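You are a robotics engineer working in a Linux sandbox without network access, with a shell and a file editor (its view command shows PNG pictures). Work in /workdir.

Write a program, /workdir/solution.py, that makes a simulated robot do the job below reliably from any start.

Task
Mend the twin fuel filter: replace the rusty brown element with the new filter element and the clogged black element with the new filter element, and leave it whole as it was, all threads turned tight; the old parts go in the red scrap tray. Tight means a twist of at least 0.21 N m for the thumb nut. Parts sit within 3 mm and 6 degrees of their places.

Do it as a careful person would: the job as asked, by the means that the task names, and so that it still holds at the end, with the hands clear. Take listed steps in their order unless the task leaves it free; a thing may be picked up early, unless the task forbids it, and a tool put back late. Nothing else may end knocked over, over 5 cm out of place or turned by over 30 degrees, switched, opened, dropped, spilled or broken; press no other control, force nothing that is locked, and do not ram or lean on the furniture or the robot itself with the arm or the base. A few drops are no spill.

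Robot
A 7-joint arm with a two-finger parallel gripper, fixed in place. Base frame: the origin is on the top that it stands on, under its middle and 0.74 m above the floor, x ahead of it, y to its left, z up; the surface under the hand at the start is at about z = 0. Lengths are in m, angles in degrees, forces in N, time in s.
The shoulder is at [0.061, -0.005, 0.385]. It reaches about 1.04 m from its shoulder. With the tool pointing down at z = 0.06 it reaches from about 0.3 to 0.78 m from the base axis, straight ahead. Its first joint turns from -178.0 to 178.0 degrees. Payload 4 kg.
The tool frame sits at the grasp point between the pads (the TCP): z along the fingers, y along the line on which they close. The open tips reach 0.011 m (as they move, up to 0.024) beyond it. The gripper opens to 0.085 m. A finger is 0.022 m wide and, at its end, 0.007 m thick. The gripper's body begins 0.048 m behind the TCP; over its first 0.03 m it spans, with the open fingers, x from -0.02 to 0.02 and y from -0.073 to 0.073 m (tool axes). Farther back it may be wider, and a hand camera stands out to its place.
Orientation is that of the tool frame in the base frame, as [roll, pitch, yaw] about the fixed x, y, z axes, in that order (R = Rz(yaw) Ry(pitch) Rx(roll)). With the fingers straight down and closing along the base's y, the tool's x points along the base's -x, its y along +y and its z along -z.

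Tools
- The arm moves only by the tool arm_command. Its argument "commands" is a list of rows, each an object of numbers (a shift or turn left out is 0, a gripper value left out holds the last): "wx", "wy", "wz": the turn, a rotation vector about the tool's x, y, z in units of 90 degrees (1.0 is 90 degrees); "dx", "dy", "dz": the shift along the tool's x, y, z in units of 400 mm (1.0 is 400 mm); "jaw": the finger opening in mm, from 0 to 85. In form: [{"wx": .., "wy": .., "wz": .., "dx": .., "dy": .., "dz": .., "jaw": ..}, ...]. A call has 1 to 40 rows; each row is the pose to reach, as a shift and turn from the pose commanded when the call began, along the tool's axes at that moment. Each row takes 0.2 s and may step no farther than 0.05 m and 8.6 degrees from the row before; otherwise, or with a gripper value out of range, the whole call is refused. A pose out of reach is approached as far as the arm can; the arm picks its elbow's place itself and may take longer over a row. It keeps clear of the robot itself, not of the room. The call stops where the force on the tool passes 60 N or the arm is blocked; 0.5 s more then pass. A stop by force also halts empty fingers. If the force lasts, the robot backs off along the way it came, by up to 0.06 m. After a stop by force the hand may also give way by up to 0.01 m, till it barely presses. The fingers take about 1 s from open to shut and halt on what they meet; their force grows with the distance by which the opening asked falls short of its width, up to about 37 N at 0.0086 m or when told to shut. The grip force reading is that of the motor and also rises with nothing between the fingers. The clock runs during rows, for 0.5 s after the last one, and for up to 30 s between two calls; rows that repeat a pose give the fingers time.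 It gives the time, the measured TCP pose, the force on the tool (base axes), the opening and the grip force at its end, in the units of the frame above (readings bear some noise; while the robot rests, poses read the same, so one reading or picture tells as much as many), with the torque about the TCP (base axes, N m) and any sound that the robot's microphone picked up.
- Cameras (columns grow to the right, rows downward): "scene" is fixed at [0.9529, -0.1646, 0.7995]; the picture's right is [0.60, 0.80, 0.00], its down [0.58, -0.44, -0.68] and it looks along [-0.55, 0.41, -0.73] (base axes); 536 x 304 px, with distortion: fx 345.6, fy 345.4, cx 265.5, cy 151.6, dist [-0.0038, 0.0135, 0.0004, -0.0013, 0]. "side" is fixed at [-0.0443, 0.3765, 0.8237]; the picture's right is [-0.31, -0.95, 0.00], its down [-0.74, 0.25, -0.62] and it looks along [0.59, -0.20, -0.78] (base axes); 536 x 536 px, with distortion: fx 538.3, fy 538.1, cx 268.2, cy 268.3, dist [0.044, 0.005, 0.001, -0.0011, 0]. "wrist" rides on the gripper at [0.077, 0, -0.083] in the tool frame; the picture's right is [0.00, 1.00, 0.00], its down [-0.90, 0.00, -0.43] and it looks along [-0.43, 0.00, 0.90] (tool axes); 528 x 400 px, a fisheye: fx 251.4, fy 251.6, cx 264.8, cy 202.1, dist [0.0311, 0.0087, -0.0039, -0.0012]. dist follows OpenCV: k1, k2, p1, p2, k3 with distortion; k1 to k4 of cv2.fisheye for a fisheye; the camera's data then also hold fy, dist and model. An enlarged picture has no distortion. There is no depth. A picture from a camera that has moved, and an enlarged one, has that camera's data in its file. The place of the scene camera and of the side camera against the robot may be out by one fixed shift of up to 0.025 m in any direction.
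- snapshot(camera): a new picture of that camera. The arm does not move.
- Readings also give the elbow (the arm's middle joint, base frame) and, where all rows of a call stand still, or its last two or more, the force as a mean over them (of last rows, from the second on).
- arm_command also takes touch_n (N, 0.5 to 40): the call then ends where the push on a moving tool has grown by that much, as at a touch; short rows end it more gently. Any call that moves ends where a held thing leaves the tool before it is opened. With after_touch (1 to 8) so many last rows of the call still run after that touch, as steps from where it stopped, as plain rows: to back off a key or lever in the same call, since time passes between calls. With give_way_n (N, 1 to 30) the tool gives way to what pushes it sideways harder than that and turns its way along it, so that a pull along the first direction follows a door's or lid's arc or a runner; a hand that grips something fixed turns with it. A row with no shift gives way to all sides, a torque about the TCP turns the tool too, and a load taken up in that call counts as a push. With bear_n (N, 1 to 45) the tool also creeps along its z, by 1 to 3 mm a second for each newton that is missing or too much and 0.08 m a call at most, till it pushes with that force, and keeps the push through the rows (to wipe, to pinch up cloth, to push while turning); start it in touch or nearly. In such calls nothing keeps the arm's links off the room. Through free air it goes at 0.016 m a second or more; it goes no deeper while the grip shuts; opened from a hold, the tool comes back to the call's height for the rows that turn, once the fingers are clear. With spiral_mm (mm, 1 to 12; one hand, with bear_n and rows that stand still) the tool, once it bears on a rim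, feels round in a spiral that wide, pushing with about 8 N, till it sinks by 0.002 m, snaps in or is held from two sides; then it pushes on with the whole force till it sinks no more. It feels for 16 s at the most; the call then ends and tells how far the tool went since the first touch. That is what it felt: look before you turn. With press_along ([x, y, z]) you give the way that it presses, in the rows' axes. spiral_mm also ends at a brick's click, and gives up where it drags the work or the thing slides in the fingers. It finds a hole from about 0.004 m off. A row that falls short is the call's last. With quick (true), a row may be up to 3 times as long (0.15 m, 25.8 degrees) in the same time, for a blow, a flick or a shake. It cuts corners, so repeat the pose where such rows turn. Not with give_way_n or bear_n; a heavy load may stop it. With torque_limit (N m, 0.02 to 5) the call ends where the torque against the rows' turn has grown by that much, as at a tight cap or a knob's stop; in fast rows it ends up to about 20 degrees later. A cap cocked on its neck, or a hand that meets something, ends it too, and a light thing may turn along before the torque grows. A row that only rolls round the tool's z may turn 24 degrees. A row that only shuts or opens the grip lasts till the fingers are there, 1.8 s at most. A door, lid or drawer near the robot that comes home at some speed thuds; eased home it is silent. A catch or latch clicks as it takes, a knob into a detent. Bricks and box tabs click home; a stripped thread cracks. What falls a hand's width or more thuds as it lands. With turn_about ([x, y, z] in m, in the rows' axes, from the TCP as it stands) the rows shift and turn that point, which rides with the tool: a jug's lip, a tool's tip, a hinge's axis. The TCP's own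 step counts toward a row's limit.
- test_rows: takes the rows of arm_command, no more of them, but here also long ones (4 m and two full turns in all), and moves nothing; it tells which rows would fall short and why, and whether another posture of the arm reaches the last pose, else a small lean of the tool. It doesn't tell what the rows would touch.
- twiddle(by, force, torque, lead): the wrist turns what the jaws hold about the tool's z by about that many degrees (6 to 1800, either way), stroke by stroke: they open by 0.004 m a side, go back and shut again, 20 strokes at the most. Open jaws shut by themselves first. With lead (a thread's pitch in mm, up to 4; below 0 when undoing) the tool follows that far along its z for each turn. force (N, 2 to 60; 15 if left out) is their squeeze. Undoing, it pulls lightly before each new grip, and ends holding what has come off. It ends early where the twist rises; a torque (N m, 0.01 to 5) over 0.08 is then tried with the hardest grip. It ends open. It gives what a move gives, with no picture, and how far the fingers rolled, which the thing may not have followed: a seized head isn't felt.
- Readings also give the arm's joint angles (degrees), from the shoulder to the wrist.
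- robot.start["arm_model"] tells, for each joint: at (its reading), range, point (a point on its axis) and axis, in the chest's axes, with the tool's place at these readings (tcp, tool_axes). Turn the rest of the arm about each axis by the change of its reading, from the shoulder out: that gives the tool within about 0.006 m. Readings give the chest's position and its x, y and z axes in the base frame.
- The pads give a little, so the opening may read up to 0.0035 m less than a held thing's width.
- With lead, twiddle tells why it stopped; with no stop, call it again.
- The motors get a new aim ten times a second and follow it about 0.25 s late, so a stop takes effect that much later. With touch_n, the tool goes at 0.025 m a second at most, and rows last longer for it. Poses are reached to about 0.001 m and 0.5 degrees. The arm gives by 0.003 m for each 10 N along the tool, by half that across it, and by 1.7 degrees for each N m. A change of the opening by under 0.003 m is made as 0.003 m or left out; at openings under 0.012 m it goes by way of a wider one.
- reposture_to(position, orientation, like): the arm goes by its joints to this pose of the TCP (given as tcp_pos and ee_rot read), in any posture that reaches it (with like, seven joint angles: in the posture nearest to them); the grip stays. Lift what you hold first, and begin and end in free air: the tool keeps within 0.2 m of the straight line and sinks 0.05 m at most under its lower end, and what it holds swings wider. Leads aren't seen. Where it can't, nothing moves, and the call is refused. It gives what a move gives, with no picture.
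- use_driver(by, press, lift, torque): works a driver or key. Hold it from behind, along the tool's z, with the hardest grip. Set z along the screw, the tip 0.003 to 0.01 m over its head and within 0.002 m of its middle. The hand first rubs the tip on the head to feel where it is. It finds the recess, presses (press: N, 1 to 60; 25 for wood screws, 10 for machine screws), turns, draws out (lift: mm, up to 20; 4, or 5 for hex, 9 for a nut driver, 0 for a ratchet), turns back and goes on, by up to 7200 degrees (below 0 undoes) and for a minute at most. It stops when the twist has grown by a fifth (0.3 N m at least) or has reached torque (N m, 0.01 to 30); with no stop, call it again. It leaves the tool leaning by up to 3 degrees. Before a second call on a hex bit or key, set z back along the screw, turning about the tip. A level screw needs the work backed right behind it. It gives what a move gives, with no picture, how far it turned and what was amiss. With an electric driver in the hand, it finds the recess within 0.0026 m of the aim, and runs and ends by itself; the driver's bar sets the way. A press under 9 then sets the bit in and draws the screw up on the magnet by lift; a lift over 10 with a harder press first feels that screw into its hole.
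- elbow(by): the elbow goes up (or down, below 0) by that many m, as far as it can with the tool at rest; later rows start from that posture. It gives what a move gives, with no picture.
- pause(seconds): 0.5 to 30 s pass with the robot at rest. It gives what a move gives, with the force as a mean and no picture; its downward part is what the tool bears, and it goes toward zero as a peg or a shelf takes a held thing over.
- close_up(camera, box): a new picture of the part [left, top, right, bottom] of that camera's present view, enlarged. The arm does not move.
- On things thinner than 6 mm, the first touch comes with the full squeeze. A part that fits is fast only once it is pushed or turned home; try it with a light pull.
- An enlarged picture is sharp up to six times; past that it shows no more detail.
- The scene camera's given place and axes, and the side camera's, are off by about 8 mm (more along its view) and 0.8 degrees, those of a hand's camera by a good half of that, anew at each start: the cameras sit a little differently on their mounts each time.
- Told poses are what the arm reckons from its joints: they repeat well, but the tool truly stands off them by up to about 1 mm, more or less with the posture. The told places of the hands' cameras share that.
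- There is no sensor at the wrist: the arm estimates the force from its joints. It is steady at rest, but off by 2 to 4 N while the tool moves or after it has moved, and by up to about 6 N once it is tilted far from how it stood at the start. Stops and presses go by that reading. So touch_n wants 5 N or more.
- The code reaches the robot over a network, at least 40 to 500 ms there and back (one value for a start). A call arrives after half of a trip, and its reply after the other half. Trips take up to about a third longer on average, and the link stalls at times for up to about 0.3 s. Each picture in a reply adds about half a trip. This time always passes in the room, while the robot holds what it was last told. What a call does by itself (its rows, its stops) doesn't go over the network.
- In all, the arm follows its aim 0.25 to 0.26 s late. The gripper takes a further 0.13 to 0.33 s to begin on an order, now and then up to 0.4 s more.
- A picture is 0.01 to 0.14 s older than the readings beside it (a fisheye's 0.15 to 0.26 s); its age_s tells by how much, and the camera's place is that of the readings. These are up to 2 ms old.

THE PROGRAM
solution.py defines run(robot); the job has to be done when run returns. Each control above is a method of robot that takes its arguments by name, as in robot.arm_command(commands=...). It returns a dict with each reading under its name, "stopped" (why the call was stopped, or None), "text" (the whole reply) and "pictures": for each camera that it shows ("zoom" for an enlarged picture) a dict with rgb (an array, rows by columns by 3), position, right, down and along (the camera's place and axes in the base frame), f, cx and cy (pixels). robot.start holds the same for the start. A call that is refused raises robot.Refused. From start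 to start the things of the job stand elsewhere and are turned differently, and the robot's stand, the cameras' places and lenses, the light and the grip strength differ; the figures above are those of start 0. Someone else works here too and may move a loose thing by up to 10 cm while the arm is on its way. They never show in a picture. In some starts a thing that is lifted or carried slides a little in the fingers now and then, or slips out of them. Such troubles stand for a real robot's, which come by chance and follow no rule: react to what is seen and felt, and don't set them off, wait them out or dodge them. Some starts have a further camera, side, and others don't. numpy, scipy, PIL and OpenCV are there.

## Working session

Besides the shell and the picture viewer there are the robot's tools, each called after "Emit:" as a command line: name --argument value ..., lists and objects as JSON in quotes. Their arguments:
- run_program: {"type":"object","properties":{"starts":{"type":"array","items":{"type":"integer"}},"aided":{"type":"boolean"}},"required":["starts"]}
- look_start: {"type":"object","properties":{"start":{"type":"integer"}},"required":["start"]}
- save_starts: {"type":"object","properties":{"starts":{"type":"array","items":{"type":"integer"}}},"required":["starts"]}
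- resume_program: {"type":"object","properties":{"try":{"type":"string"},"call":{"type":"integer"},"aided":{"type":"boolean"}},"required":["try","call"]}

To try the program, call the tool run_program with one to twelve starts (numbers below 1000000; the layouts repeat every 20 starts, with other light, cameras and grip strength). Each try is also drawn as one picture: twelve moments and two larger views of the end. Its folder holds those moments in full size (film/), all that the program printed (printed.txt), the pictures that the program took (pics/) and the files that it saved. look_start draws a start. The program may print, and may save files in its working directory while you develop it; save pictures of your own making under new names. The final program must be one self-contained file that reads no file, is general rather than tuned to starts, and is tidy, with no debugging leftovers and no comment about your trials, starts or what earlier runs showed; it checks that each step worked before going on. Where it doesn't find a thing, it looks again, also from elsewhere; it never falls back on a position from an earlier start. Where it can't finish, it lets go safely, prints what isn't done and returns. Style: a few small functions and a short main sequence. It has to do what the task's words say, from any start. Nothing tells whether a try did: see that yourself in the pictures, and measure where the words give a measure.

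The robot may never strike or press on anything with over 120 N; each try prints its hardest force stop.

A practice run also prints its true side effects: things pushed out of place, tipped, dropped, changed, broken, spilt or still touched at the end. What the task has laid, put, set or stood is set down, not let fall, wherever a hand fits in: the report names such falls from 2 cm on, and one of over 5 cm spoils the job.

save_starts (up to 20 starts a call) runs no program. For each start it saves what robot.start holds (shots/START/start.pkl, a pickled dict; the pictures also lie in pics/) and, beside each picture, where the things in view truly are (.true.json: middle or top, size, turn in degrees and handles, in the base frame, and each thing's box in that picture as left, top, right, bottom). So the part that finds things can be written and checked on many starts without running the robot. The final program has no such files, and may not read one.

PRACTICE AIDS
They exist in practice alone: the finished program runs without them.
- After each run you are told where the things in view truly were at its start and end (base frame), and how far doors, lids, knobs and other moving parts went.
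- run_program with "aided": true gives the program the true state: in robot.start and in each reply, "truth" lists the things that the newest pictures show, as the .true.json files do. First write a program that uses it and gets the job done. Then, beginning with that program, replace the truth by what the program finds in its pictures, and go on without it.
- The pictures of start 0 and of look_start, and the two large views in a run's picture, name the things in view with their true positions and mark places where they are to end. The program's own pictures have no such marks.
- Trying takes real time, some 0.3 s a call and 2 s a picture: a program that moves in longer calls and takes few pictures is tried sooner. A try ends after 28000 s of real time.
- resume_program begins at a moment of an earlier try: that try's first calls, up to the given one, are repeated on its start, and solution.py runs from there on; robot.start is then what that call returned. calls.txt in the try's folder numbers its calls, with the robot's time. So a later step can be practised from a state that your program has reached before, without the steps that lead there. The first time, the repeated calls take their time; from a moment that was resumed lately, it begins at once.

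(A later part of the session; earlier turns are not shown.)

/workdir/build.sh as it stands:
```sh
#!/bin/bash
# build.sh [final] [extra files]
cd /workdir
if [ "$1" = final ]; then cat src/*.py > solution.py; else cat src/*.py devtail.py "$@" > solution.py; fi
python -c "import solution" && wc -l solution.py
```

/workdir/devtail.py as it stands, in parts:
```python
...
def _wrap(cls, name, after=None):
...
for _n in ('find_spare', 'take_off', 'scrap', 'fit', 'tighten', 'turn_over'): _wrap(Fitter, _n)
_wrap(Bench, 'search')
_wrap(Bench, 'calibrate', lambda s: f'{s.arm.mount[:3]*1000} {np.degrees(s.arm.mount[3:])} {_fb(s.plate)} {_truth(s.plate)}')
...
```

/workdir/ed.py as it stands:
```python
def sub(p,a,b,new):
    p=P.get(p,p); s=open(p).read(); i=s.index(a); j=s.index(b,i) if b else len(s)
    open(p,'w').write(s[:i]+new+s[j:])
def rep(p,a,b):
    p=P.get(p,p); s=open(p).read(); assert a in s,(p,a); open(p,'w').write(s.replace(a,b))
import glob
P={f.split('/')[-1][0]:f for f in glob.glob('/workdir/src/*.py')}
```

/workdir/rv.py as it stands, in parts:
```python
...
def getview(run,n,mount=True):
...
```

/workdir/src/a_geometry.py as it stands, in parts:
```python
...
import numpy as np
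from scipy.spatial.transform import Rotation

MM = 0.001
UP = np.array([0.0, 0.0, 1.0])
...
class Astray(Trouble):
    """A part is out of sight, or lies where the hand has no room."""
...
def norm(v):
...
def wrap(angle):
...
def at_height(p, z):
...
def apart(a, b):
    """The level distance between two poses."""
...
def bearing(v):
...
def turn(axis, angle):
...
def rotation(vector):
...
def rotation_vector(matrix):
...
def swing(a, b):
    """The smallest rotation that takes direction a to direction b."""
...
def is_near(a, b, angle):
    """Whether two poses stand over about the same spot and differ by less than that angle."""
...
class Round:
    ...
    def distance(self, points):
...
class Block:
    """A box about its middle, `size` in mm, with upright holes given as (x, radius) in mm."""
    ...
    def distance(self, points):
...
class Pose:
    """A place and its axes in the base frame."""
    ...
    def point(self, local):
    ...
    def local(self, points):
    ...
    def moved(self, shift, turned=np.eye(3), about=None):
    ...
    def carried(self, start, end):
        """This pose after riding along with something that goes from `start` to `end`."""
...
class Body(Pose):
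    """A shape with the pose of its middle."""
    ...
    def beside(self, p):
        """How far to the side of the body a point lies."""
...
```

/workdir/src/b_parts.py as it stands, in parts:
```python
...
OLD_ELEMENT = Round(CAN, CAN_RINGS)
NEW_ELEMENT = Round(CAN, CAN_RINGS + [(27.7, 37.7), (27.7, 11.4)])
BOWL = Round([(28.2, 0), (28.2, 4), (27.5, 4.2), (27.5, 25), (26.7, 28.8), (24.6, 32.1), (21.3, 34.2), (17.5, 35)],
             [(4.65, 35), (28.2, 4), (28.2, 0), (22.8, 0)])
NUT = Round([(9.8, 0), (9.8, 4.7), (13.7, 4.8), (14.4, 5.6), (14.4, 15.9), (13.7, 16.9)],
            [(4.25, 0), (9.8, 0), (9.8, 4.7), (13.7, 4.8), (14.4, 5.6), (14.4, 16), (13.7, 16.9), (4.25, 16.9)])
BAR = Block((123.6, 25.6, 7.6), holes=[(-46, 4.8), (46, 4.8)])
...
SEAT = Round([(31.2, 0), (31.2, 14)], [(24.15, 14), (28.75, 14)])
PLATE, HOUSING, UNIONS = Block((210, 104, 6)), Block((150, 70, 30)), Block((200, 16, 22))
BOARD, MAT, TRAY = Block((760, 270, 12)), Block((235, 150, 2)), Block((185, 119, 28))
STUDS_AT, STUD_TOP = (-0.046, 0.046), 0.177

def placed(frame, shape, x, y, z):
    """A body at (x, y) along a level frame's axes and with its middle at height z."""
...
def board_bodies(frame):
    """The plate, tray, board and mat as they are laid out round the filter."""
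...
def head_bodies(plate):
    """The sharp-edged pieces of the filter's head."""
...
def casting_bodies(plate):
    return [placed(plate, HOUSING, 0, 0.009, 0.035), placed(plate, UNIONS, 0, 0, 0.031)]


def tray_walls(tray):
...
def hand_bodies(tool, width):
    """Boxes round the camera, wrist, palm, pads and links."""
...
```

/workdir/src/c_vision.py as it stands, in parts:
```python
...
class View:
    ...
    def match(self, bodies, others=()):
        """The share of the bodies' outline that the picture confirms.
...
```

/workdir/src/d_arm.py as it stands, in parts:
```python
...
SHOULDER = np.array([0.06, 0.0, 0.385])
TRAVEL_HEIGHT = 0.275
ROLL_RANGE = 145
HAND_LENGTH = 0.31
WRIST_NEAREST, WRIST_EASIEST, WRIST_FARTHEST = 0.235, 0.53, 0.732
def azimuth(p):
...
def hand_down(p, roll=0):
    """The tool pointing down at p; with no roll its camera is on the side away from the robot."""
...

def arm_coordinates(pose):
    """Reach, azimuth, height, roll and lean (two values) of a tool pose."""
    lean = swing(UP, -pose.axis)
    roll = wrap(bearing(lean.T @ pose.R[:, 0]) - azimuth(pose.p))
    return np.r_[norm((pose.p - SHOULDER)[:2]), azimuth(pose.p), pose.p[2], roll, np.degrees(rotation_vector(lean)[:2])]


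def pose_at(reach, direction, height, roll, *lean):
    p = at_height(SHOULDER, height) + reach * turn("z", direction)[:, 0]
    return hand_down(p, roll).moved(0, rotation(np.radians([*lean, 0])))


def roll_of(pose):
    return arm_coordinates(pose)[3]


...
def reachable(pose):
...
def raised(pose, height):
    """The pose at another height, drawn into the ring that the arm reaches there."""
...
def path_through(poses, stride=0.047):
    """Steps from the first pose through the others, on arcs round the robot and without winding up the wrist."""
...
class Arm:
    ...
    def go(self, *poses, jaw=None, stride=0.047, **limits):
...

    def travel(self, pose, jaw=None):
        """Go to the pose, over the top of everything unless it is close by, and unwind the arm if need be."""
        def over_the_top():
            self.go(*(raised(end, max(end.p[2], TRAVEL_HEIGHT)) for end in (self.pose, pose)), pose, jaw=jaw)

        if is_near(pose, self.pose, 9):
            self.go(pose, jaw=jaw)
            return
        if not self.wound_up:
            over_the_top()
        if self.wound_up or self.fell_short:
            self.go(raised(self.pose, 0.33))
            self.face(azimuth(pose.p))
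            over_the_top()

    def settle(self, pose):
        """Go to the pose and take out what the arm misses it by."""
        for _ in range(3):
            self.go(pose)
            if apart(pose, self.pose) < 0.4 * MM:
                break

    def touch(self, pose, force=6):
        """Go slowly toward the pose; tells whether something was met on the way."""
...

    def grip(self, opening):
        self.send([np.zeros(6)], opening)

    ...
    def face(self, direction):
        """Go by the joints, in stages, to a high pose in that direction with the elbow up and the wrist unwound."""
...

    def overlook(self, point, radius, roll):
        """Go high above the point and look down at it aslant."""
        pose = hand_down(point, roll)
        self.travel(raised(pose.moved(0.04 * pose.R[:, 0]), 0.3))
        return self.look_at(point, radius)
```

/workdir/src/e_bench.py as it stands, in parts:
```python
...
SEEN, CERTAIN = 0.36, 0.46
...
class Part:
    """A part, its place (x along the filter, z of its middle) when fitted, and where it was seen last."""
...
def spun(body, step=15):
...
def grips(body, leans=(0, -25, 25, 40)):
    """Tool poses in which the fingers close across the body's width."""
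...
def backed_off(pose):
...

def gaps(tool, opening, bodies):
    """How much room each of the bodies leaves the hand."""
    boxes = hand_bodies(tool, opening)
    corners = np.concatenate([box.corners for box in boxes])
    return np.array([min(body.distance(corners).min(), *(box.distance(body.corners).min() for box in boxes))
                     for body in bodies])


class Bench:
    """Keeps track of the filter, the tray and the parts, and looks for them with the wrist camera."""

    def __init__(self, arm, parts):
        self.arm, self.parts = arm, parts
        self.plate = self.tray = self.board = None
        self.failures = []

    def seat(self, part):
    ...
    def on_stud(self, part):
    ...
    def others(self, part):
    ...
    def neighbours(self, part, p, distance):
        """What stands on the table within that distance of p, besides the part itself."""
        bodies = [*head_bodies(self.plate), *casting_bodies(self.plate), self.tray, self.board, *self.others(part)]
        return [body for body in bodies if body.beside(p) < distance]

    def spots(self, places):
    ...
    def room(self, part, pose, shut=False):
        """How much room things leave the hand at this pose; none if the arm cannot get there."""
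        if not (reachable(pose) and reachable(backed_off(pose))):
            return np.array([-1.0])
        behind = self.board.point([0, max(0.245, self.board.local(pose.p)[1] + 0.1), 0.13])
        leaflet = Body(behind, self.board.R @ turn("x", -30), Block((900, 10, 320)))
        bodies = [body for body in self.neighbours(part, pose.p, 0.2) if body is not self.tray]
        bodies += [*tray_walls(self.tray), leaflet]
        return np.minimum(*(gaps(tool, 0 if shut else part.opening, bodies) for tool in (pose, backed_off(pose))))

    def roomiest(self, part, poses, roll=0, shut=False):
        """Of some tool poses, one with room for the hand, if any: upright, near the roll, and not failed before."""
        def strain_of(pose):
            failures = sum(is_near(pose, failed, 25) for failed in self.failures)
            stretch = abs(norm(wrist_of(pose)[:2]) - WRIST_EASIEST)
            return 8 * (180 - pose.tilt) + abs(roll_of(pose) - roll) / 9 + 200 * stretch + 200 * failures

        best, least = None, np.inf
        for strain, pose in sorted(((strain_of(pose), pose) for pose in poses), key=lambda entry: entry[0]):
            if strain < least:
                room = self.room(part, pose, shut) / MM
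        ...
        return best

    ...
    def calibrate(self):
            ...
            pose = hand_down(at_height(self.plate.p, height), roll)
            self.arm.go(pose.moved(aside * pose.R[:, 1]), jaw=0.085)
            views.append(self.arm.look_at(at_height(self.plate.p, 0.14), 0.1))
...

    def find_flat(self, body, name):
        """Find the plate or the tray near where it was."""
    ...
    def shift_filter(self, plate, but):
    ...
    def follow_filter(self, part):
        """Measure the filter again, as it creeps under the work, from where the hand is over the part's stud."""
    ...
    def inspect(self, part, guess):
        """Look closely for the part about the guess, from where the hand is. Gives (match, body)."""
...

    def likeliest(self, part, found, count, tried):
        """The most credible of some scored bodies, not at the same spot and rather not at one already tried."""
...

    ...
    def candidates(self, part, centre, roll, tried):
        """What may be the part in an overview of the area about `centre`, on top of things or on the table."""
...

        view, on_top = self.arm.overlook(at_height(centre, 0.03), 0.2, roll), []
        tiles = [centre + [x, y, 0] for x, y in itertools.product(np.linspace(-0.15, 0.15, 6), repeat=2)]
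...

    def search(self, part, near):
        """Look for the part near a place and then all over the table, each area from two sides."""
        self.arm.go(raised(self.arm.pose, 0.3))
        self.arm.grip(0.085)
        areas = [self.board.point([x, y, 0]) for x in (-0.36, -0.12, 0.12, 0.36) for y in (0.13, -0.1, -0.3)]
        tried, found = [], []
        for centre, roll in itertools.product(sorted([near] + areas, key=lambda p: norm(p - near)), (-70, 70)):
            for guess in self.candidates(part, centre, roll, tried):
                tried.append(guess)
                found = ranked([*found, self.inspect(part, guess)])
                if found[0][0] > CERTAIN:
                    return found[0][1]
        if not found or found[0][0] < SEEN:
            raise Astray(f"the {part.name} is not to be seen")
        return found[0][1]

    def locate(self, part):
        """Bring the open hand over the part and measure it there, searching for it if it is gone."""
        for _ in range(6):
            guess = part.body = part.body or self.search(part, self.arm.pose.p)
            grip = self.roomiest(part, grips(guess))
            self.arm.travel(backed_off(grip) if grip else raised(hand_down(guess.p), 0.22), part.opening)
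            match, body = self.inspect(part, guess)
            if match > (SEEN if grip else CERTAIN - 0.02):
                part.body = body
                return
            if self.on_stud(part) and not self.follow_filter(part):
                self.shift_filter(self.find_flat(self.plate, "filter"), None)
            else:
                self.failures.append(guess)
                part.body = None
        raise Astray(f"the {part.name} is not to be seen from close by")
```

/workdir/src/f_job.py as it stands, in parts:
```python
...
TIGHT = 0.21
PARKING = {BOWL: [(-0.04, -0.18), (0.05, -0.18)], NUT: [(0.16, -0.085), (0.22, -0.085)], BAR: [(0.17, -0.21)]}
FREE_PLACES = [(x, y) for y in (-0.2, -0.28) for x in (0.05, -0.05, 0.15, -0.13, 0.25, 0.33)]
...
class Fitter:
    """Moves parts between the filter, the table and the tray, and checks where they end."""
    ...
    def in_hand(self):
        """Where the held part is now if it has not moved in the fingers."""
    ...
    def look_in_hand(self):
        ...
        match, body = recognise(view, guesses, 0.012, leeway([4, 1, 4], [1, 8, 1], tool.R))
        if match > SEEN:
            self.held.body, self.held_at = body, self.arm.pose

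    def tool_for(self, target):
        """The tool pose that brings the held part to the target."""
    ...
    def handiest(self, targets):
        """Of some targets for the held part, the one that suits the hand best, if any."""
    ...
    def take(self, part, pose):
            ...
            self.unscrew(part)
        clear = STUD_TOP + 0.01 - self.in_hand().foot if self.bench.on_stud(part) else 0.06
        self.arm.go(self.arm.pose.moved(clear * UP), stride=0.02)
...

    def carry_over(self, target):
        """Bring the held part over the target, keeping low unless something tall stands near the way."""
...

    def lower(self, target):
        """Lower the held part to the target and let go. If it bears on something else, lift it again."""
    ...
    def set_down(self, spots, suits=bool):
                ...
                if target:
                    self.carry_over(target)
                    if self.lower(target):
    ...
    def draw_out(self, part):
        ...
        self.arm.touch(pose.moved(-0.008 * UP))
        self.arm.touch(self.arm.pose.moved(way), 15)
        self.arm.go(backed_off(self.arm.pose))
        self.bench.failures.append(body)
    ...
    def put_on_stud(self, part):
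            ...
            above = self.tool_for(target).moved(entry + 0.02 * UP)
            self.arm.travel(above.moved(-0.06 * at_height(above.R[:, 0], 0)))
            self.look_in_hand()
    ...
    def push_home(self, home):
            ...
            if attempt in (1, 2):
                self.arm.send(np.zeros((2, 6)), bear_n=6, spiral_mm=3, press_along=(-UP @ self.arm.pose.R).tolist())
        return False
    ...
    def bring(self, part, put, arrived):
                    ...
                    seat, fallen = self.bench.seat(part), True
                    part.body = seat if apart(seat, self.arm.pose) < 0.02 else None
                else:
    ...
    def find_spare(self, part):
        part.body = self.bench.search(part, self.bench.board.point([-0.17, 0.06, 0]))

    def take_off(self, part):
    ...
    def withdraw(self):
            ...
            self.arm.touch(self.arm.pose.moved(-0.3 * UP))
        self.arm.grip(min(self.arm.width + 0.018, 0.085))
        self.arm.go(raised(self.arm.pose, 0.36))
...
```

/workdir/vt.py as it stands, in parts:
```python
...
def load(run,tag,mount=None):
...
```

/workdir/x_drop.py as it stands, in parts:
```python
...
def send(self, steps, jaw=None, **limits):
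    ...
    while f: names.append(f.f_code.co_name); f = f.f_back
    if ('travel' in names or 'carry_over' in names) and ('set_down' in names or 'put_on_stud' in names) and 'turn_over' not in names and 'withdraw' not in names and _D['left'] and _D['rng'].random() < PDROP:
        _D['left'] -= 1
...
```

View /workdir/my/a2.png

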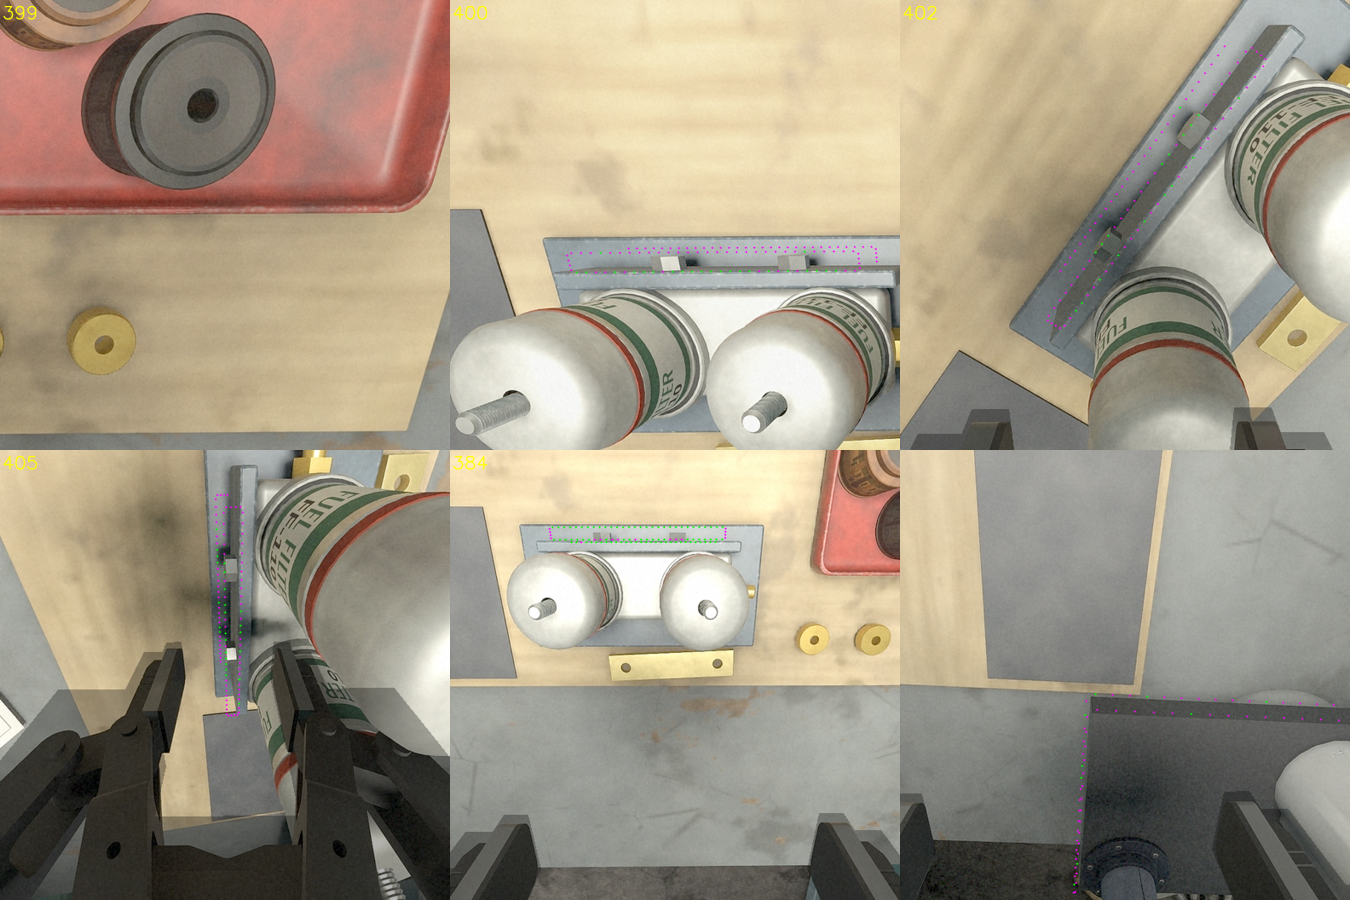

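```bash
cd /workdir && timeout 500 python - <<'E'
from rv import *
F=Pose(np.array([0.48,0.2547,0]),np.eye(3)); plate=board_bodies(F)[0]
V=[getview('020_start58',n) for n in (400,402,405,384)]
R=[]
for L in (150,156,162,168):
  for w in (6,7):
    for top in range(50,70,2):
      for y in range(33,41):
        b=placed(plate,Block((L,w,top-18)),0,y*MM,(top+18)/2*MM); R.append((np.mean([v.match([b]) for v in V]),L,w,top,y))
print(sorted(R)[::-1][:5])
E
```

```text
[(np.float64(0.3552962142633635), 156, 6, 58, 34), (np.float64(0.353273811422553), 162, 6, 56, 34), (np.float64(0.349260157284008), 156, 6, 56, 34), (np.float64(0.3489764804442067), 162, 6, 58, 34), (np.float64(0.34025151476293997), 156, 6, 60, 34)]
```

```bash
cd /workdir && cp -r src src_bak_c && python - <<'E'
from ed import *
rep('b','PLATE, HOUSING, UNIONS = Block((210, 104, 6)), Block((150, 70, 30)), Block((200, 16, 22))','PLATE, HOUSING = Block((210, 104, 6)), Block((150, 70, 30))\nUNIONS, BRACKET = Block((200, 16, 22)), Block((160, 6, 40))')
rep('b','''    return [placed(plate, HOUSING, 0, 0.009, 0.035), placed(plate, UNIONS, 0, 0, 0.031)]''','''    return [placed(plate, HOUSING, 0, 0.009, 0.035), placed(plate, UNIONS, 0, 0, 0.031),
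            placed(plate, BRACKET, 0, 0.034, 0.038)]''')
rep('b','STUDS_AT, STUD_TOP =','ROBOT_FOOT = Body(np.array([-0.07, 0, 0.06]), np.eye(3), Block((400, 440, 120)))\nSTUDS_AT, STUD_TOP =')
sub('d','def arm_coordinates','def roll_of','''def arm_coordinates(pose):
    """Reach, azimuth, height, roll and lean (about the tool's x and y) of a tool pose."""
    upright = swing(pose.axis, -UP) @ pose.R
    roll, lean = wrap(bearing(upright[:, 0]) - azimuth(pose.p)), np.degrees(rotation_vector(upright.T @ pose.R))
    return np.r_[norm((pose.p - SHOULDER)[:2]), azimuth(pose.p), pose.p[2], roll, lean[:2]]


def pose_at(reach, direction, height, roll, *lean):
    pose = hand_down(at_height(SHOULDER, height) + reach * turn("z", direction)[:, 0], roll)
    return replace(pose, R=pose.R @ rotation(np.radians([*lean, 0])))


''')
sub('d','    def travel(self','    def settle','''    def travel(self, pose, jaw=None, way=()):
        """Go to the pose by the given way or over the top of everything, and unwind the arm if need be."""
        def over_the_top():
            return [raised(end, max(end.p[2], TRAVEL_HEIGHT)) for end in (self.pose, pose)]

        if is_near(pose, self.pose, 9):
            self.go(pose, jaw=jaw)
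            return
        if not self.wound_up:
            self.go(*(way or over_the_top()), pose, jaw=jaw)
        if self.wound_up or self.fell_short:
            self.go(raised(self.pose, 0.33))
            with contextlib.suppress(self.robot.Refused):
                self.face(azimuth(pose.p))
            self.go(*over_the_top(), pose, jaw=jaw)

''')
sub('e','def gaps(','class Bench','''def gaps(movers, shifts, bodies):
    """How much room each of the bodies (rows) leaves the movers at each of the shifts (columns)."""
    def gap(body):
        around = body.corners[:, None] - shifts
        return np.concatenate([body.distance(corners), *(mover.distance(around) for mover in movers)]).min(axis=0)

    corners = np.concatenate([mover.corners for mover in movers])[:, None] + shifts
    return np.array([gap(body) for body in bodies])


''')
rep('e','''        bodies = [*head_bodies(self.plate), *casting_bodies(self.plate), self.tray, self.board, *self.others(part)]
        return [body for body in bodies if body.beside(p) < distance]
''','''        fixed = [*head_bodies(self.plate), *casting_bodies(self.plate), self.tray, self.board, ROBOT_FOOT]
        return [body for body in fixed + self.others(part) if body.beside(p) < distance]

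    def obstacles(self, part, p):
        """What a hand at p has to mind, including a slope for the leaflet that stands behind the board."""
        behind = self.board.point([0, max(0.245, self.board.local(p)[1] + 0.1), 0.13])
        leaflet = Body(behind, self.board.R @ turn("x", -30), Block((900, 10, 320)))
        return [body for body in self.neighbours(part, p, 0.2) if body is not self.tray] + [*tray_walls(self.tray), leaflet]
''')
sub('e','        behind = self.board.point([0, max(0.245, self.board.local(pose.p)','    def roomiest','''        approach = np.linspace(0, backed_off(pose).p - pose.p, 3)
        return gaps(hand_bodies(pose, 0 if shut else part.opening), approach, self.obstacles(part, pose.p)).min(axis=1)

''')
sub('e','    def search(self',None,'''    def search(self, part, near):
        """Sightings of the part near a place and then all over the table, each area seen from two sides.

        Doubtful ones are left till last."""
        self.arm.go(raised(self.arm.pose, 0.3))
        areas = [self.board.point([x, y, 0]) for x in (-0.33, -0.11, 0.12, 0.36) for y in (0.13, -0.1, -0.3)]
        tried, doubtful = [], []
        for centre, roll in itertools.product(sorted([near] + areas, key=lambda p: norm(p - near)), (-70, 70)):
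            for guess in self.candidates(part, centre, roll, tried):
                tried.append(guess)
                match, body = self.inspect(part, guess)
                if match > CERTAIN:
                    yield body
                    break
                doubtful += [(match, body)] * (match > SEEN)
        yield from (body for _, body in self.likeliest(part, doubtful, 5))

    def confirm(self, part, guess):
        """Bring the open hand over the guess and measure the part there. Tells whether it is there."""
        grip = self.roomiest(part, grips(guess))
        self.arm.travel(backed_off(grip) if grip else raised(hand_down(guess.p), 0.22), part.opening)
        match, body = self.inspect(part, guess)
        if match > (SEEN if grip else CERTAIN - 0.02):
            part.body = body
        return part.body is body

    def locate(self, part):
        """Measure the part from close by, searching for it if it is gone."""
        if part.body and self.confirm(part, part.body):
            return
        if self.on_stud(part):
            if not self.follow_filter(part):
                self.shift_filter(self.find_flat(self.plate, "filter"), part)
            self.failures.append(self.arm.pose)
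            if self.confirm(part, self.seat(part)):
                return
        part.body = None
        if not any(self.confirm(part, guess) for guess in self.search(part, self.arm.pose.p)):
            raise Astray(f"the {part.name} is not to be seen")
''')
rep('e','def likeliest(self, part, found, count, tried):','def likeliest(self, part, found, count, tried=()):')
rep('e','doubtful += [(match, body)] * (match > SEEN)','''if match > SEEN:
                    doubtful.append((match, body))''')
rep('e','            self.failures.append(self.arm.pose)\n','')
rep('d','self.travel(raised(pose.moved(0.04 * pose.R[:, 0]), 0.3))','self.travel(raised(pose.moved(0.04 * pose.R[:, 0]), 0.3), jaw)')
rep('d','def overlook(self, point, radius, roll):','def overlook(self, point, radius, roll, jaw=None):')
rep('e','self.arm.overlook(at_height(centre, 0.03), 0.2, roll)','self.arm.overlook(at_height(centre, 0.03), 0.2, roll, WIDE_OPEN)')
rep('e','jaw=0.085','jaw=WIDE_OPEN'); rep('f','0.018, 0.085)','0.018, WIDE_OPEN)')
rep('d','HAND_LENGTH = 0.31','HAND_LENGTH, WIDE_OPEN = 0.31, 0.085')
rep('f','''        part.body = self.bench.search(part, self.bench.board.point([-0.17, 0.06, 0]))
''','''        part.body = next(self.bench.search(part, self.bench.board.point([-0.17, 0.06, 0])), None)
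        if part.body is None:
            raise Astray(f"the {part.name} is not to be seen")
''')
sub('f','    def carry_over','    def lower','''    def carry(self, pose):
        """Bring the held part along no higher than what stands by the way asks for, so that it cannot fall far."""
        def lowest(step):
            heights = np.linspace(min(start.p[2], pose.p[2]), TRAVEL_HEIGHT, 16)
            movers = [*hand_bodies(step, self.arm.width), body.carried(start, step)]
            room = gaps(movers, np.outer(heights - step.p[2], UP), self.bench.obstacles(self.held, step.p)).min(axis=0)
            return max(heights[1:][room[:-1] < 0.017], default=heights[0])

        body, start = self.in_hand(), self.arm.pose
        way = [start, *path_through([start, pose], 0.03)]
        heights = maximum_filter1d([lowest(step) for step in way], 3)
        self.arm.travel(pose, way=list(map(raised, way, heights)))

''')
rep('f','self.carry_over(target)','self.carry(self.tool_for(target).moved(0.05 * UP))')
rep('f','self.arm.travel(above.moved(','self.carry(above.moved(')
rep('f','clear = STUD_TOP + 0.01 -','clear = STUD_TOP + 0.02 -')
rep('a','from scipy.spatial','from scipy.ndimage import maximum_filter1d\nfrom scipy.spatial')
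rep('f','BOWL: [(-0.04, -0.18), (0.05, -0.18)]','BOWL: [(-0.05, -0.2), (0.05, -0.2)]')
rep('f','''        self.arm.touch(self.arm.pose.moved(way), 15)
''','''        self.arm.bear(np.vstack([np.zeros((5, 3)), np.linspace(0, way, 10)]), 7)
''')
rep('f','self.arm.send(np.zeros((2, 6)), bear_n=6, spiral_mm=3, press_along=(-UP @ self.arm.pose.R).tolist())','self.arm.bear(np.zeros((2, 3)), 6, spiral_mm=3)')
rep('d','''    def grip(self''','''    def bear(self, shifts, force, **options):
        """Run level shifts while pressing down with this force."""
        steps = np.c_[shifts @ self.pose.R, 0 * shifts]
        self.send(steps, bear_n=force, press_along=(-UP @ self.pose.R).tolist(), **options)

    def grip(self''')
rep('f','part.body = seat if apart(seat, self.arm.pose) < 0.02 else None','part.body = seat if min(apart(seat, part.body), apart(seat, self.arm.pose)) < 0.02 else None')
rep('x_drop.py',"'carry_over' in names","'carry' in names")
rep('devtail.py',"_wrap(Bench, 'search')","_wrap(Bench, 'search'); _wrap(Fitter, 'draw_out')")
E
./build.sh && cat >> t24.py <<'E'
E
cat > t25.py <<'E'
# dry run of the carry planner
from rv import *
import json
class A:
    width=0.056
    def holds(s,x): return True
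    def travel(s,pose,jaw=None,way=()):
        P=path_through([s.pose,*way,pose]); Q=[s.pose]+P
        s.info=f"n{len(P)} step{max(norm(a.p-b.p) for a,b in zip(Q,P))*1000:.0f}/{max(np.degrees(norm(rotation_vector(a.R.T@b.R))) for a,b in zip(Q,P)):.1f} "+' '.join(f'{w.p[2]*100:.0f}' for w in way)+('' if all(reachable(p) for p in P) else ' UNREACH'); s.pose=pose
for k in map(int,sys.argv[1:]):
    T={}
    for f in glob.glob(f'shots/{k}/pics/*.true.json'):
        for t in json.load(open(f))['things']:
            if 'centre' in t: T[t['name']+str(t['centre'])]=t
    T=list(T.values()); B=[t for t in T if t['name']=='clamp bar'][0]
    old=[Part('old',OLD_ELEMENT,x,0.094) for x in STUDS_AT]; new=[Part('new',NEW_ELEMENT,x,0.094) for x in STUDS_AT]
    nuts=[Part('nut',NUT,x,0.1675) for x in STUDS_AT]; bar=Part('bar',BAR,0,0.155); bowls=[Part('bowl',BOWL,x,0.134) for x in STUDS_AT]
    kept=[*nuts,bar,*bowls]
    arm=A(); b=Bench(arm,kept+old+new); b.plate,b.tray,b.board,_=board_bodies(Pose(np.array(B['centre']),turn('z',B['yaw'])))
    for p in kept+old: p.body=b.seat(p)
    for p,t in zip(new,[t for t in T if 'new' in t['name']]): p.body=Body(np.array(t['centre']),np.eye(3),NEW_ELEMENT)
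    f=Fitter(arm,b)
    def lower(t): f.held.body=t; return True
    f.lower=lower
    def take(p):
        g=b.roomiest(p,grips(p.body)); f.held,f.held_at=p,g; arm.width=p.shape.width
        arm.pose=g.moved((STUD_TOP+0.02-p.body.foot if b.on_stud(p) else 0.06)*UP); return roll_of(g)
    for p in kept+old:
        r=take(p); t0=time.time(); (f.put_in_tray if p in old else f.park)(p); print(k,'off',p.name,f'{r:.0f}>{roll_of(arm.pose):.0f} {time.time()-t0:.2f}s',arm.info)
    for p in [*new,*bowls,bar,*nuts]:
        r=take(p); t0=time.time(); target=f.handiest(spun(b.seat(p),180 if p.shape is BAR else 15))
        above=f.tool_for(target).moved((STUD_TOP+0.023-target.foot)*UP); f.carry(above.moved(-0.06*at_height(above.R[:,0],0))); p.body=target
        print(k,'on',p.name,f'{r:.0f}>{roll_of(arm.pose):.0f} {time.time()-t0:.2f}s',arm.info)
E
timeout 300 python t25.py 9 8; timeout 400 python t25.py $(seq 0 19) | awk '/UNREACH/{print} {split($7,a,/[p\/]/); if(a[2]>m)m=a[2]; if(a[3]>r)r=a[3]} END{print m,r}'
```

```text
1431 solution.py
9 off nut -15>-17 0.27s n12 step45/1.7 23 23 23 23 23 23 23 20 13 9
9 off nut -15>-20 0.23s n12 step33/1.9 23 23 23 20 14 9 9 9 9
9 off bar -26>-33 0.18s n15 step34/2.7 22 22 22 22 22 20 18 9 8 8 8 8
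9 off bowl 0>7 0.15s n12 step44/1.9 22 22 22 22 22 17 12 8 8
9 off bowl 0>3 0.15s n12 step44/1.9 22 22 22 22 22 17 12 8 8
9 off old 59>137 0.18s n15 step38/6.8 25 25 25 25 25 25 25 20 15 12 12 12
9 off old 89>122 0.14s n12 step33/3.8 25 25 25 25 19 15 15 15 15
9 on new -61>-137 0.17s n15 step39/6.8 12 12 12 12 12 12 13 13 13 13 13 13
9 on new 0>-86 0.21s n18 step28/7.0 13 13 13 13 13 15 17 18 20 20 22 23 23 23 22 20
9 on bowl 0>-8 0.11s n10 step43/2.1 9 9 11 12 16 17 17 17
9 on bowl 0>-4 0.12s n9 step44/2.1 9 9 12 15 17 20 22 22
9 on bar -33>-30 0.20s n15 step45/2.5 9 9 9 9 15 19 22 22 22 22 22 22 22
9 on nut 0>-33 0.22s n15 step35/1.4 10 15 20 23 23 23 23 23 23 23 23 20
9 on nut 0>-11 0.19s n14 step43/0.0 10 10 10 10 18 23 23 23 23 23 23
8 off nut -30>-30 0.25s n12 step45/1.7 23 23 23 23 23 23 23 20 11 9
8 off nut -15>-19 0.21s n12 step33/1.9 23 23 23 20 14 9 9 9 9
8 off bar -29>-34 0.19s n14 step46/2.7 22 22 22 22 22 20 20 12 8 8 8 8
8 off bowl 0>-7 0.14s n11 step44/3.8 22 22 22 22 22 16 12 8 8
8 off bowl 0>4 0.15s n12 step44/1.9 22 22 22 22 22 17 12 8 8
8 off old 59>138 0.14s n15 step38/6.8 25 25 25 25 25 25 20 20 15 12 12 12
8 off old -74>-101 0.14s n11 step43/3.8 25 25 25 25 17 15 15 15 15
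8 on new 0>40 0.12s n11 step44/1.9 13 13 13 17 18 19 20 20 20
8 on new 0>-83 0.17s n25 step38/7.1 23 23 23 23 22 22 21 19 17 14 12 12 12 12 18 18 19 19 19 19
8 on bowl 0>8 0.12s n11 step31/4.3 9 9 9 11 12 17 17 17
8 on bowl 0>-5 0.13s n9 step44/2.1 9 9 12 15 17 20 22 22
8 on bar -34>-33 0.21s n16 step35/2.5 9 9 9 9 15 20 22 22 22 22 22 22 22
8 on nut 0>-35 0.22s n15 step35/1.4 10 16 20 23 23 23 23 23 23 23 23 20
8 on nut 0>-29 0.21s n13 step43/1.5 10 10 10 10 18 22 23 23 23 23 23
47 7.1
```

```bash
cd /workdir && wc -l src/*.py && cat src/a_geometry.py src/b_parts.py
```

```text
  222 src/a_geometry.py
   64 src/b_parts.py
  210 src/c_vision.py
  188 src/d_arm.py
  305 src/e_bench.py
  366 src/f_job.py
 1355 total
"""Renew both elements of a twin fuel filter.

The filter is taken apart from the top (thumb nuts, clamp bar, bowls, old elements) and built up
again with the new elements. Parts are located by fitting their outlines to pictures of the wrist
camera, whose mounting is first calibrated on the filter itself. Lengths are in m, angles in degrees.
"""
import contextlib
import itertools
from dataclasses import dataclass, replace

import cv2
import numpy as np
from scipy.ndimage import maximum_filter1d
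from scipy.spatial.transform import Rotation

MM = 0.001
UP = np.array([0.0, 0.0, 1.0])


class Trouble(Exception):
    """A step did not work and cannot be put right."""


class Astray(Trouble):
    """A part is out of sight, or lies where the hand has no room."""


class Slip(Trouble):
    """A part is not, or no longer, between the fingers."""


# ---------------------------------------------------------------- geometry

def norm(v):
    return np.sqrt(np.einsum("...i,...i", v, v))


def unit(v):
    return v / np.maximum(norm(v), 1e-12)[..., None]


def wrap(angle):
    return (angle + 180) % 360 - 180


def at_height(p, z):
    return np.array([p[0], p[1], z])


def apart(a, b):
    """The level distance between two poses."""
    return norm((a.p - b.p)[:2])


def bearing(v):
    return np.degrees(np.arctan2(v[1], v[0]))


def angle_between(a, b):
    return np.degrees(np.arccos(np.clip(unit(a) @ unit(b), -1, 1)))


def turn(axis, angle):
    return Rotation.from_euler(axis, angle, degrees=True).as_matrix()


def rotation(vector):
    return Rotation.from_rotvec(vector).as_matrix()


def rotation_vector(matrix):
    return Rotation.from_matrix(matrix).as_rotvec()


def swing(a, b):
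    """The smallest rotation that takes direction a to direction b."""
    return Rotation.align_vectors([b], [a])[0].as_matrix()


def is_near(a, b, angle):
    """Whether two poses stand over about the same spot and differ by less than that angle."""
    return apart(a, b) < 0.015 and np.degrees(norm(rotation_vector(a.R.T @ b.R))) < angle


def circle(radius, centre, count):
    """Points and tangents of a level circle."""
    a = (np.arange(count) + 0.5) * 2 * np.pi / count
    out = np.c_[np.cos(a), np.sin(a), 0 * a]
    return centre + radius * out, np.cross(UP, out)


def line(a, b, count):
    """Points and tangents of a straight edge."""
    share = (np.arange(count)[:, None] + 0.5) / count
    return a + share * (b - a), np.tile(unit(b - a), (count, 1))


def joined(curves):
    return tuple(np.concatenate(column) for column in zip(*curves))


class Round:
    """A turned shape about its middle. `profile` runs from foot to top and `rings` are the circles
    that show as edges, both as (radius, height over the foot) in mm."""

    def __init__(self, profile, rings):
        self.height = profile[-1][1] * MM
        self.profile = np.array(profile) * MM - [0, self.height / 2]
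        self.radius = self.profile[:, 0].max()
        self.width = 2 * self.radius
        self.rings = joined([circle(r * MM, (h * MM - self.height / 2) * UP, int(24 + r)) for r, h in rings])
        self.bends = [circle(r, h * UP, int(24 + r / MM)) for r, h in self.profile]
        self.corners = joined(self.bends)[0][::3]
        self.walls = joined([line(a, b, int(min(norm(b - a) / MM, 14)))
                             for a, b in zip(self.profile, self.profile[1:]) if b[1] - a[1] > MM])

    def distance(self, points):
        side = norm(points[..., :2]) - np.interp(points[..., 2], self.profile[:, 1], self.profile[:, 0])
        return np.maximum(side, np.abs(points[..., 2]) - self.height / 2)

    def edges(self, eye):
        """The rings, and the silhouette along walls and round bends as it is seen from `eye`."""
        curves, (on, along) = [self.rings], self.walls
        cosine = (on[:, 0] + along[:, 0] / along[:, 1] * (eye[2] - on[:, 1])) / max(norm(eye[:2]), 1e-6)
        on, along, cosine = (x[np.abs(cosine) < 1] for x in (on, along, cosine))
        for side in (-1, 1):
            a = np.radians(bearing(eye)) + side * np.arccos(cosine)
            out = np.c_[np.cos(a), np.sin(a), 0 * a]
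            curves.append((on[:, :1] * out + on[:, 1:] * UP, along[:, :1] * out + along[:, 1:] * UP))
        slopes = np.diff(self.profile, axis=0)
        for (points, tangents), below, above in zip(self.bends[1:], slopes, slopes[1:]):
            sight = np.c_[points[:, 2] - eye[2], ((eye - points) * np.cross(tangents, UP)).sum(axis=1)]
            grazed = (sight @ below) * (sight @ above) < 0
            curves.append((points[grazed], tangents[grazed]))
        return joined(curves)


class Block:
    """A box about its middle, `size` in mm, with upright holes given as (x, radius) in mm."""

    def __init__(self, size, holes=()):
        self.half = np.array(size) * MM / 2
        self.radius, self.width, self.height = norm(self.half[:2]), 2 * self.half[1], 2 * self.half[2]
        self.corners = np.array(list(itertools.product((-1, 1), repeat=3))) * self.half
        self.holes = holes

    def distance(self, points):
        beyond = np.abs(points) - self.half
        return norm(np.maximum(beyond, 0)) + np.minimum(beyond.max(axis=-1), 0)

    def edges(self, eye):
        level = [(a, b) for a, b in itertools.combinations(self.corners, 2) if a[2] == b[2] and (a != b).sum() == 1]
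        curves = [line(a, b, int(np.clip(norm(b - a) / (2.5 * MM), 4, 30))) for a, b in level]
        return joined(curves + [circle(r * MM, np.array([x * MM, 0, self.half[2]]), 24) for x, r in self.holes])


@dataclass(eq=False)
class Pose:
    """A place and its axes in the base frame."""
    p: np.ndarray
    R: np.ndarray

    def point(self, local):
        return self.p + np.asarray(local) @ self.R.T

    def local(self, points):
        return (points - self.p) @ self.R

    def moved(self, shift, turned=np.eye(3), about=None):
        about = self.p if about is None else about
        return replace(self, p=about + shift + turned @ (self.p - about), R=turned @ self.R)

    def carried(self, start, end):
        """This pose after riding along with something that goes from `start` to `end`."""
        return self.moved(end.p - start.p, end.R @ start.R.T, start.p)

    @property
    def axis(self):
        return self.R[:, 2]

    @property
    def tilt(self):
        return angle_between(self.axis, UP)

    @property
    def yaw(self):
        return bearing(self.R[:, 0])


@dataclass(eq=False)
class Body(Pose):
    """A shape with the pose of its middle."""
    shape: object

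    def distance(self, points):
        return self.shape.distance(self.local(points))

    @property
    def quarters(self):
        """By how many quarter turns it is tipped: 0 upright, 1 on its side, 2 upside down."""
        return round(self.tilt / 90)

    def beside(self, p):
        """How far to the side of the body a point lies."""
        return self.distance(at_height(p, self.p[2]))

    @property
    def corners(self):
        return self.point(self.shape.corners)

    @property
    def foot(self):
        return self.corners[:, 2].min()

    @property
    def top(self):
        return self.corners[:, 2].max()

    @property
    def size(self):
        """The radius of a ball round it."""
        return np.hypot(self.shape.radius, self.shape.height / 2)


# ---------------------------------------------------------------- shapes of the things and of the hand

CAN = [(28, 0), (28, 4), (27.7, 4.2), (27.7, 46), (28, 46.2), (28, 51), (22.8, 51.2), (22.8, 58.3), (21.2, 60)]
CAN_RINGS = [(5.1, 60), (9, 60), (19.3, 60), (22.8, 58.3), (28, 51), (28, 46.4), (28, 0.6), (5.1, 0)]
OLD_ELEMENT = Round(CAN, CAN_RINGS)
NEW_ELEMENT = Round(CAN, CAN_RINGS + [(27.7, 37.7), (27.7, 11.4)])
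BOWL = Round([(28.2, 0), (28.2, 4), (27.5, 4.2), (27.5, 25), (26.7, 28.8), (24.6, 32.1), (21.3, 34.2), (17.5, 35)],
             [(4.65, 35), (28.2, 4), (28.2, 0), (22.8, 0)])
NUT = Round([(9.8, 0), (9.8, 4.7), (13.7, 4.8), (14.4, 5.6), (14.4, 15.9), (13.7, 16.9)],
            [(4.25, 0), (9.8, 0), (9.8, 4.7), (13.7, 4.8), (14.4, 5.6), (14.4, 16), (13.7, 16.9), (4.25, 16.9)])
BAR = Block((123.6, 25.6, 7.6), holes=[(-46, 4.8), (46, 4.8)])
STUD = Round([(4, 0), (4, 88), (4, 111.5), (2.8, 113)], [(2.8, 113)])
SEAT = Round([(31.2, 0), (31.2, 14)], [(24.15, 14), (28.75, 14)])
PLATE, HOUSING = Block((210, 104, 6)), Block((150, 70, 30))
UNIONS, BRACKET = Block((200, 16, 22)), Block((160, 6, 40))
BOARD, MAT, TRAY = Block((760, 270, 12)), Block((235, 150, 2)), Block((185, 119, 28))
ROBOT_FOOT = Body(np.array([-0.07, 0, 0.06]), np.eye(3), Block((400, 440, 120)))
STUDS_AT, STUD_TOP = (-0.046, 0.046), 0.177


def placed(frame, shape, x, y, z):
    """A body at (x, y) along a level frame's axes and with its middle at height z."""
    return Body(at_height(frame.point([x, y, 0]), z), frame.R, shape)


def board_bodies(frame):
    """The plate, tray, board and mat as they are laid out round the filter."""
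    return [placed(frame, PLATE, 0, 0, 0.015), placed(frame, TRAY, 0.245, 0.075, 0.026),
            placed(frame, BOARD, 0, 0.04, 0.006), placed(frame, MAT, -0.2525, -0.01, 0.013)]


def head_bodies(plate):
    """The sharp-edged pieces of the filter's head."""
    return [plate, *(placed(plate, shape, x, 0, z) for x in STUDS_AT for shape, z in ((SEAT, 0.057), (STUD, 0.1205)))]


def casting_bodies(plate):
    return [placed(plate, HOUSING, 0, 0.009, 0.035), placed(plate, UNIONS, 0, 0, 0.031),
            placed(plate, BRACKET, 0, 0.034, 0.038)]


def tray_walls(tray):
    long, short = Block((190, 3, 28)), Block((3, 125, 28))
    return [placed(tray, shape, side * x, side * y, tray.p[2])
            for shape, x, y in ((long, 0, 0.061), (short, 0.0935, 0)) for side in (-1, 1)]


def tip_reach(width):
    """How far the finger tips stand beyond the TCP at this opening."""
    return np.sqrt(0.05715 ** 2 - (width / 2 - 0.0052) ** 2) - 0.0321


def hand_bodies(tool, width):
    """Boxes round the camera, wrist, palm, pads and links."""
    gap, tip = width / 2 / MM, tip_reach(width) / MM
    boxes = [(30, 112, -40, 40, -135, -75), (-42, 42, -45, 45, -250, -78), (-20, 20, -64, 64, -78, -48)]
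    for side in (-1, 1):
        boxes += [(-11, 11, side * gap, side * (gap + 7), tip - 38, tip),
                  (-9, 9, side * (gap + 7), side * (gap + 16), tip - 45, tip - 5),
                  (-20, 20, side * (gap + 2), side * (gap + 31), -50, tip - 38)]
    limits = np.reshape(boxes, (-1, 3, 2))
    return [Body(tool.point(box.mean(axis=1) * MM), tool.R, Block(np.ptp(box, axis=1))) for box in limits]
```

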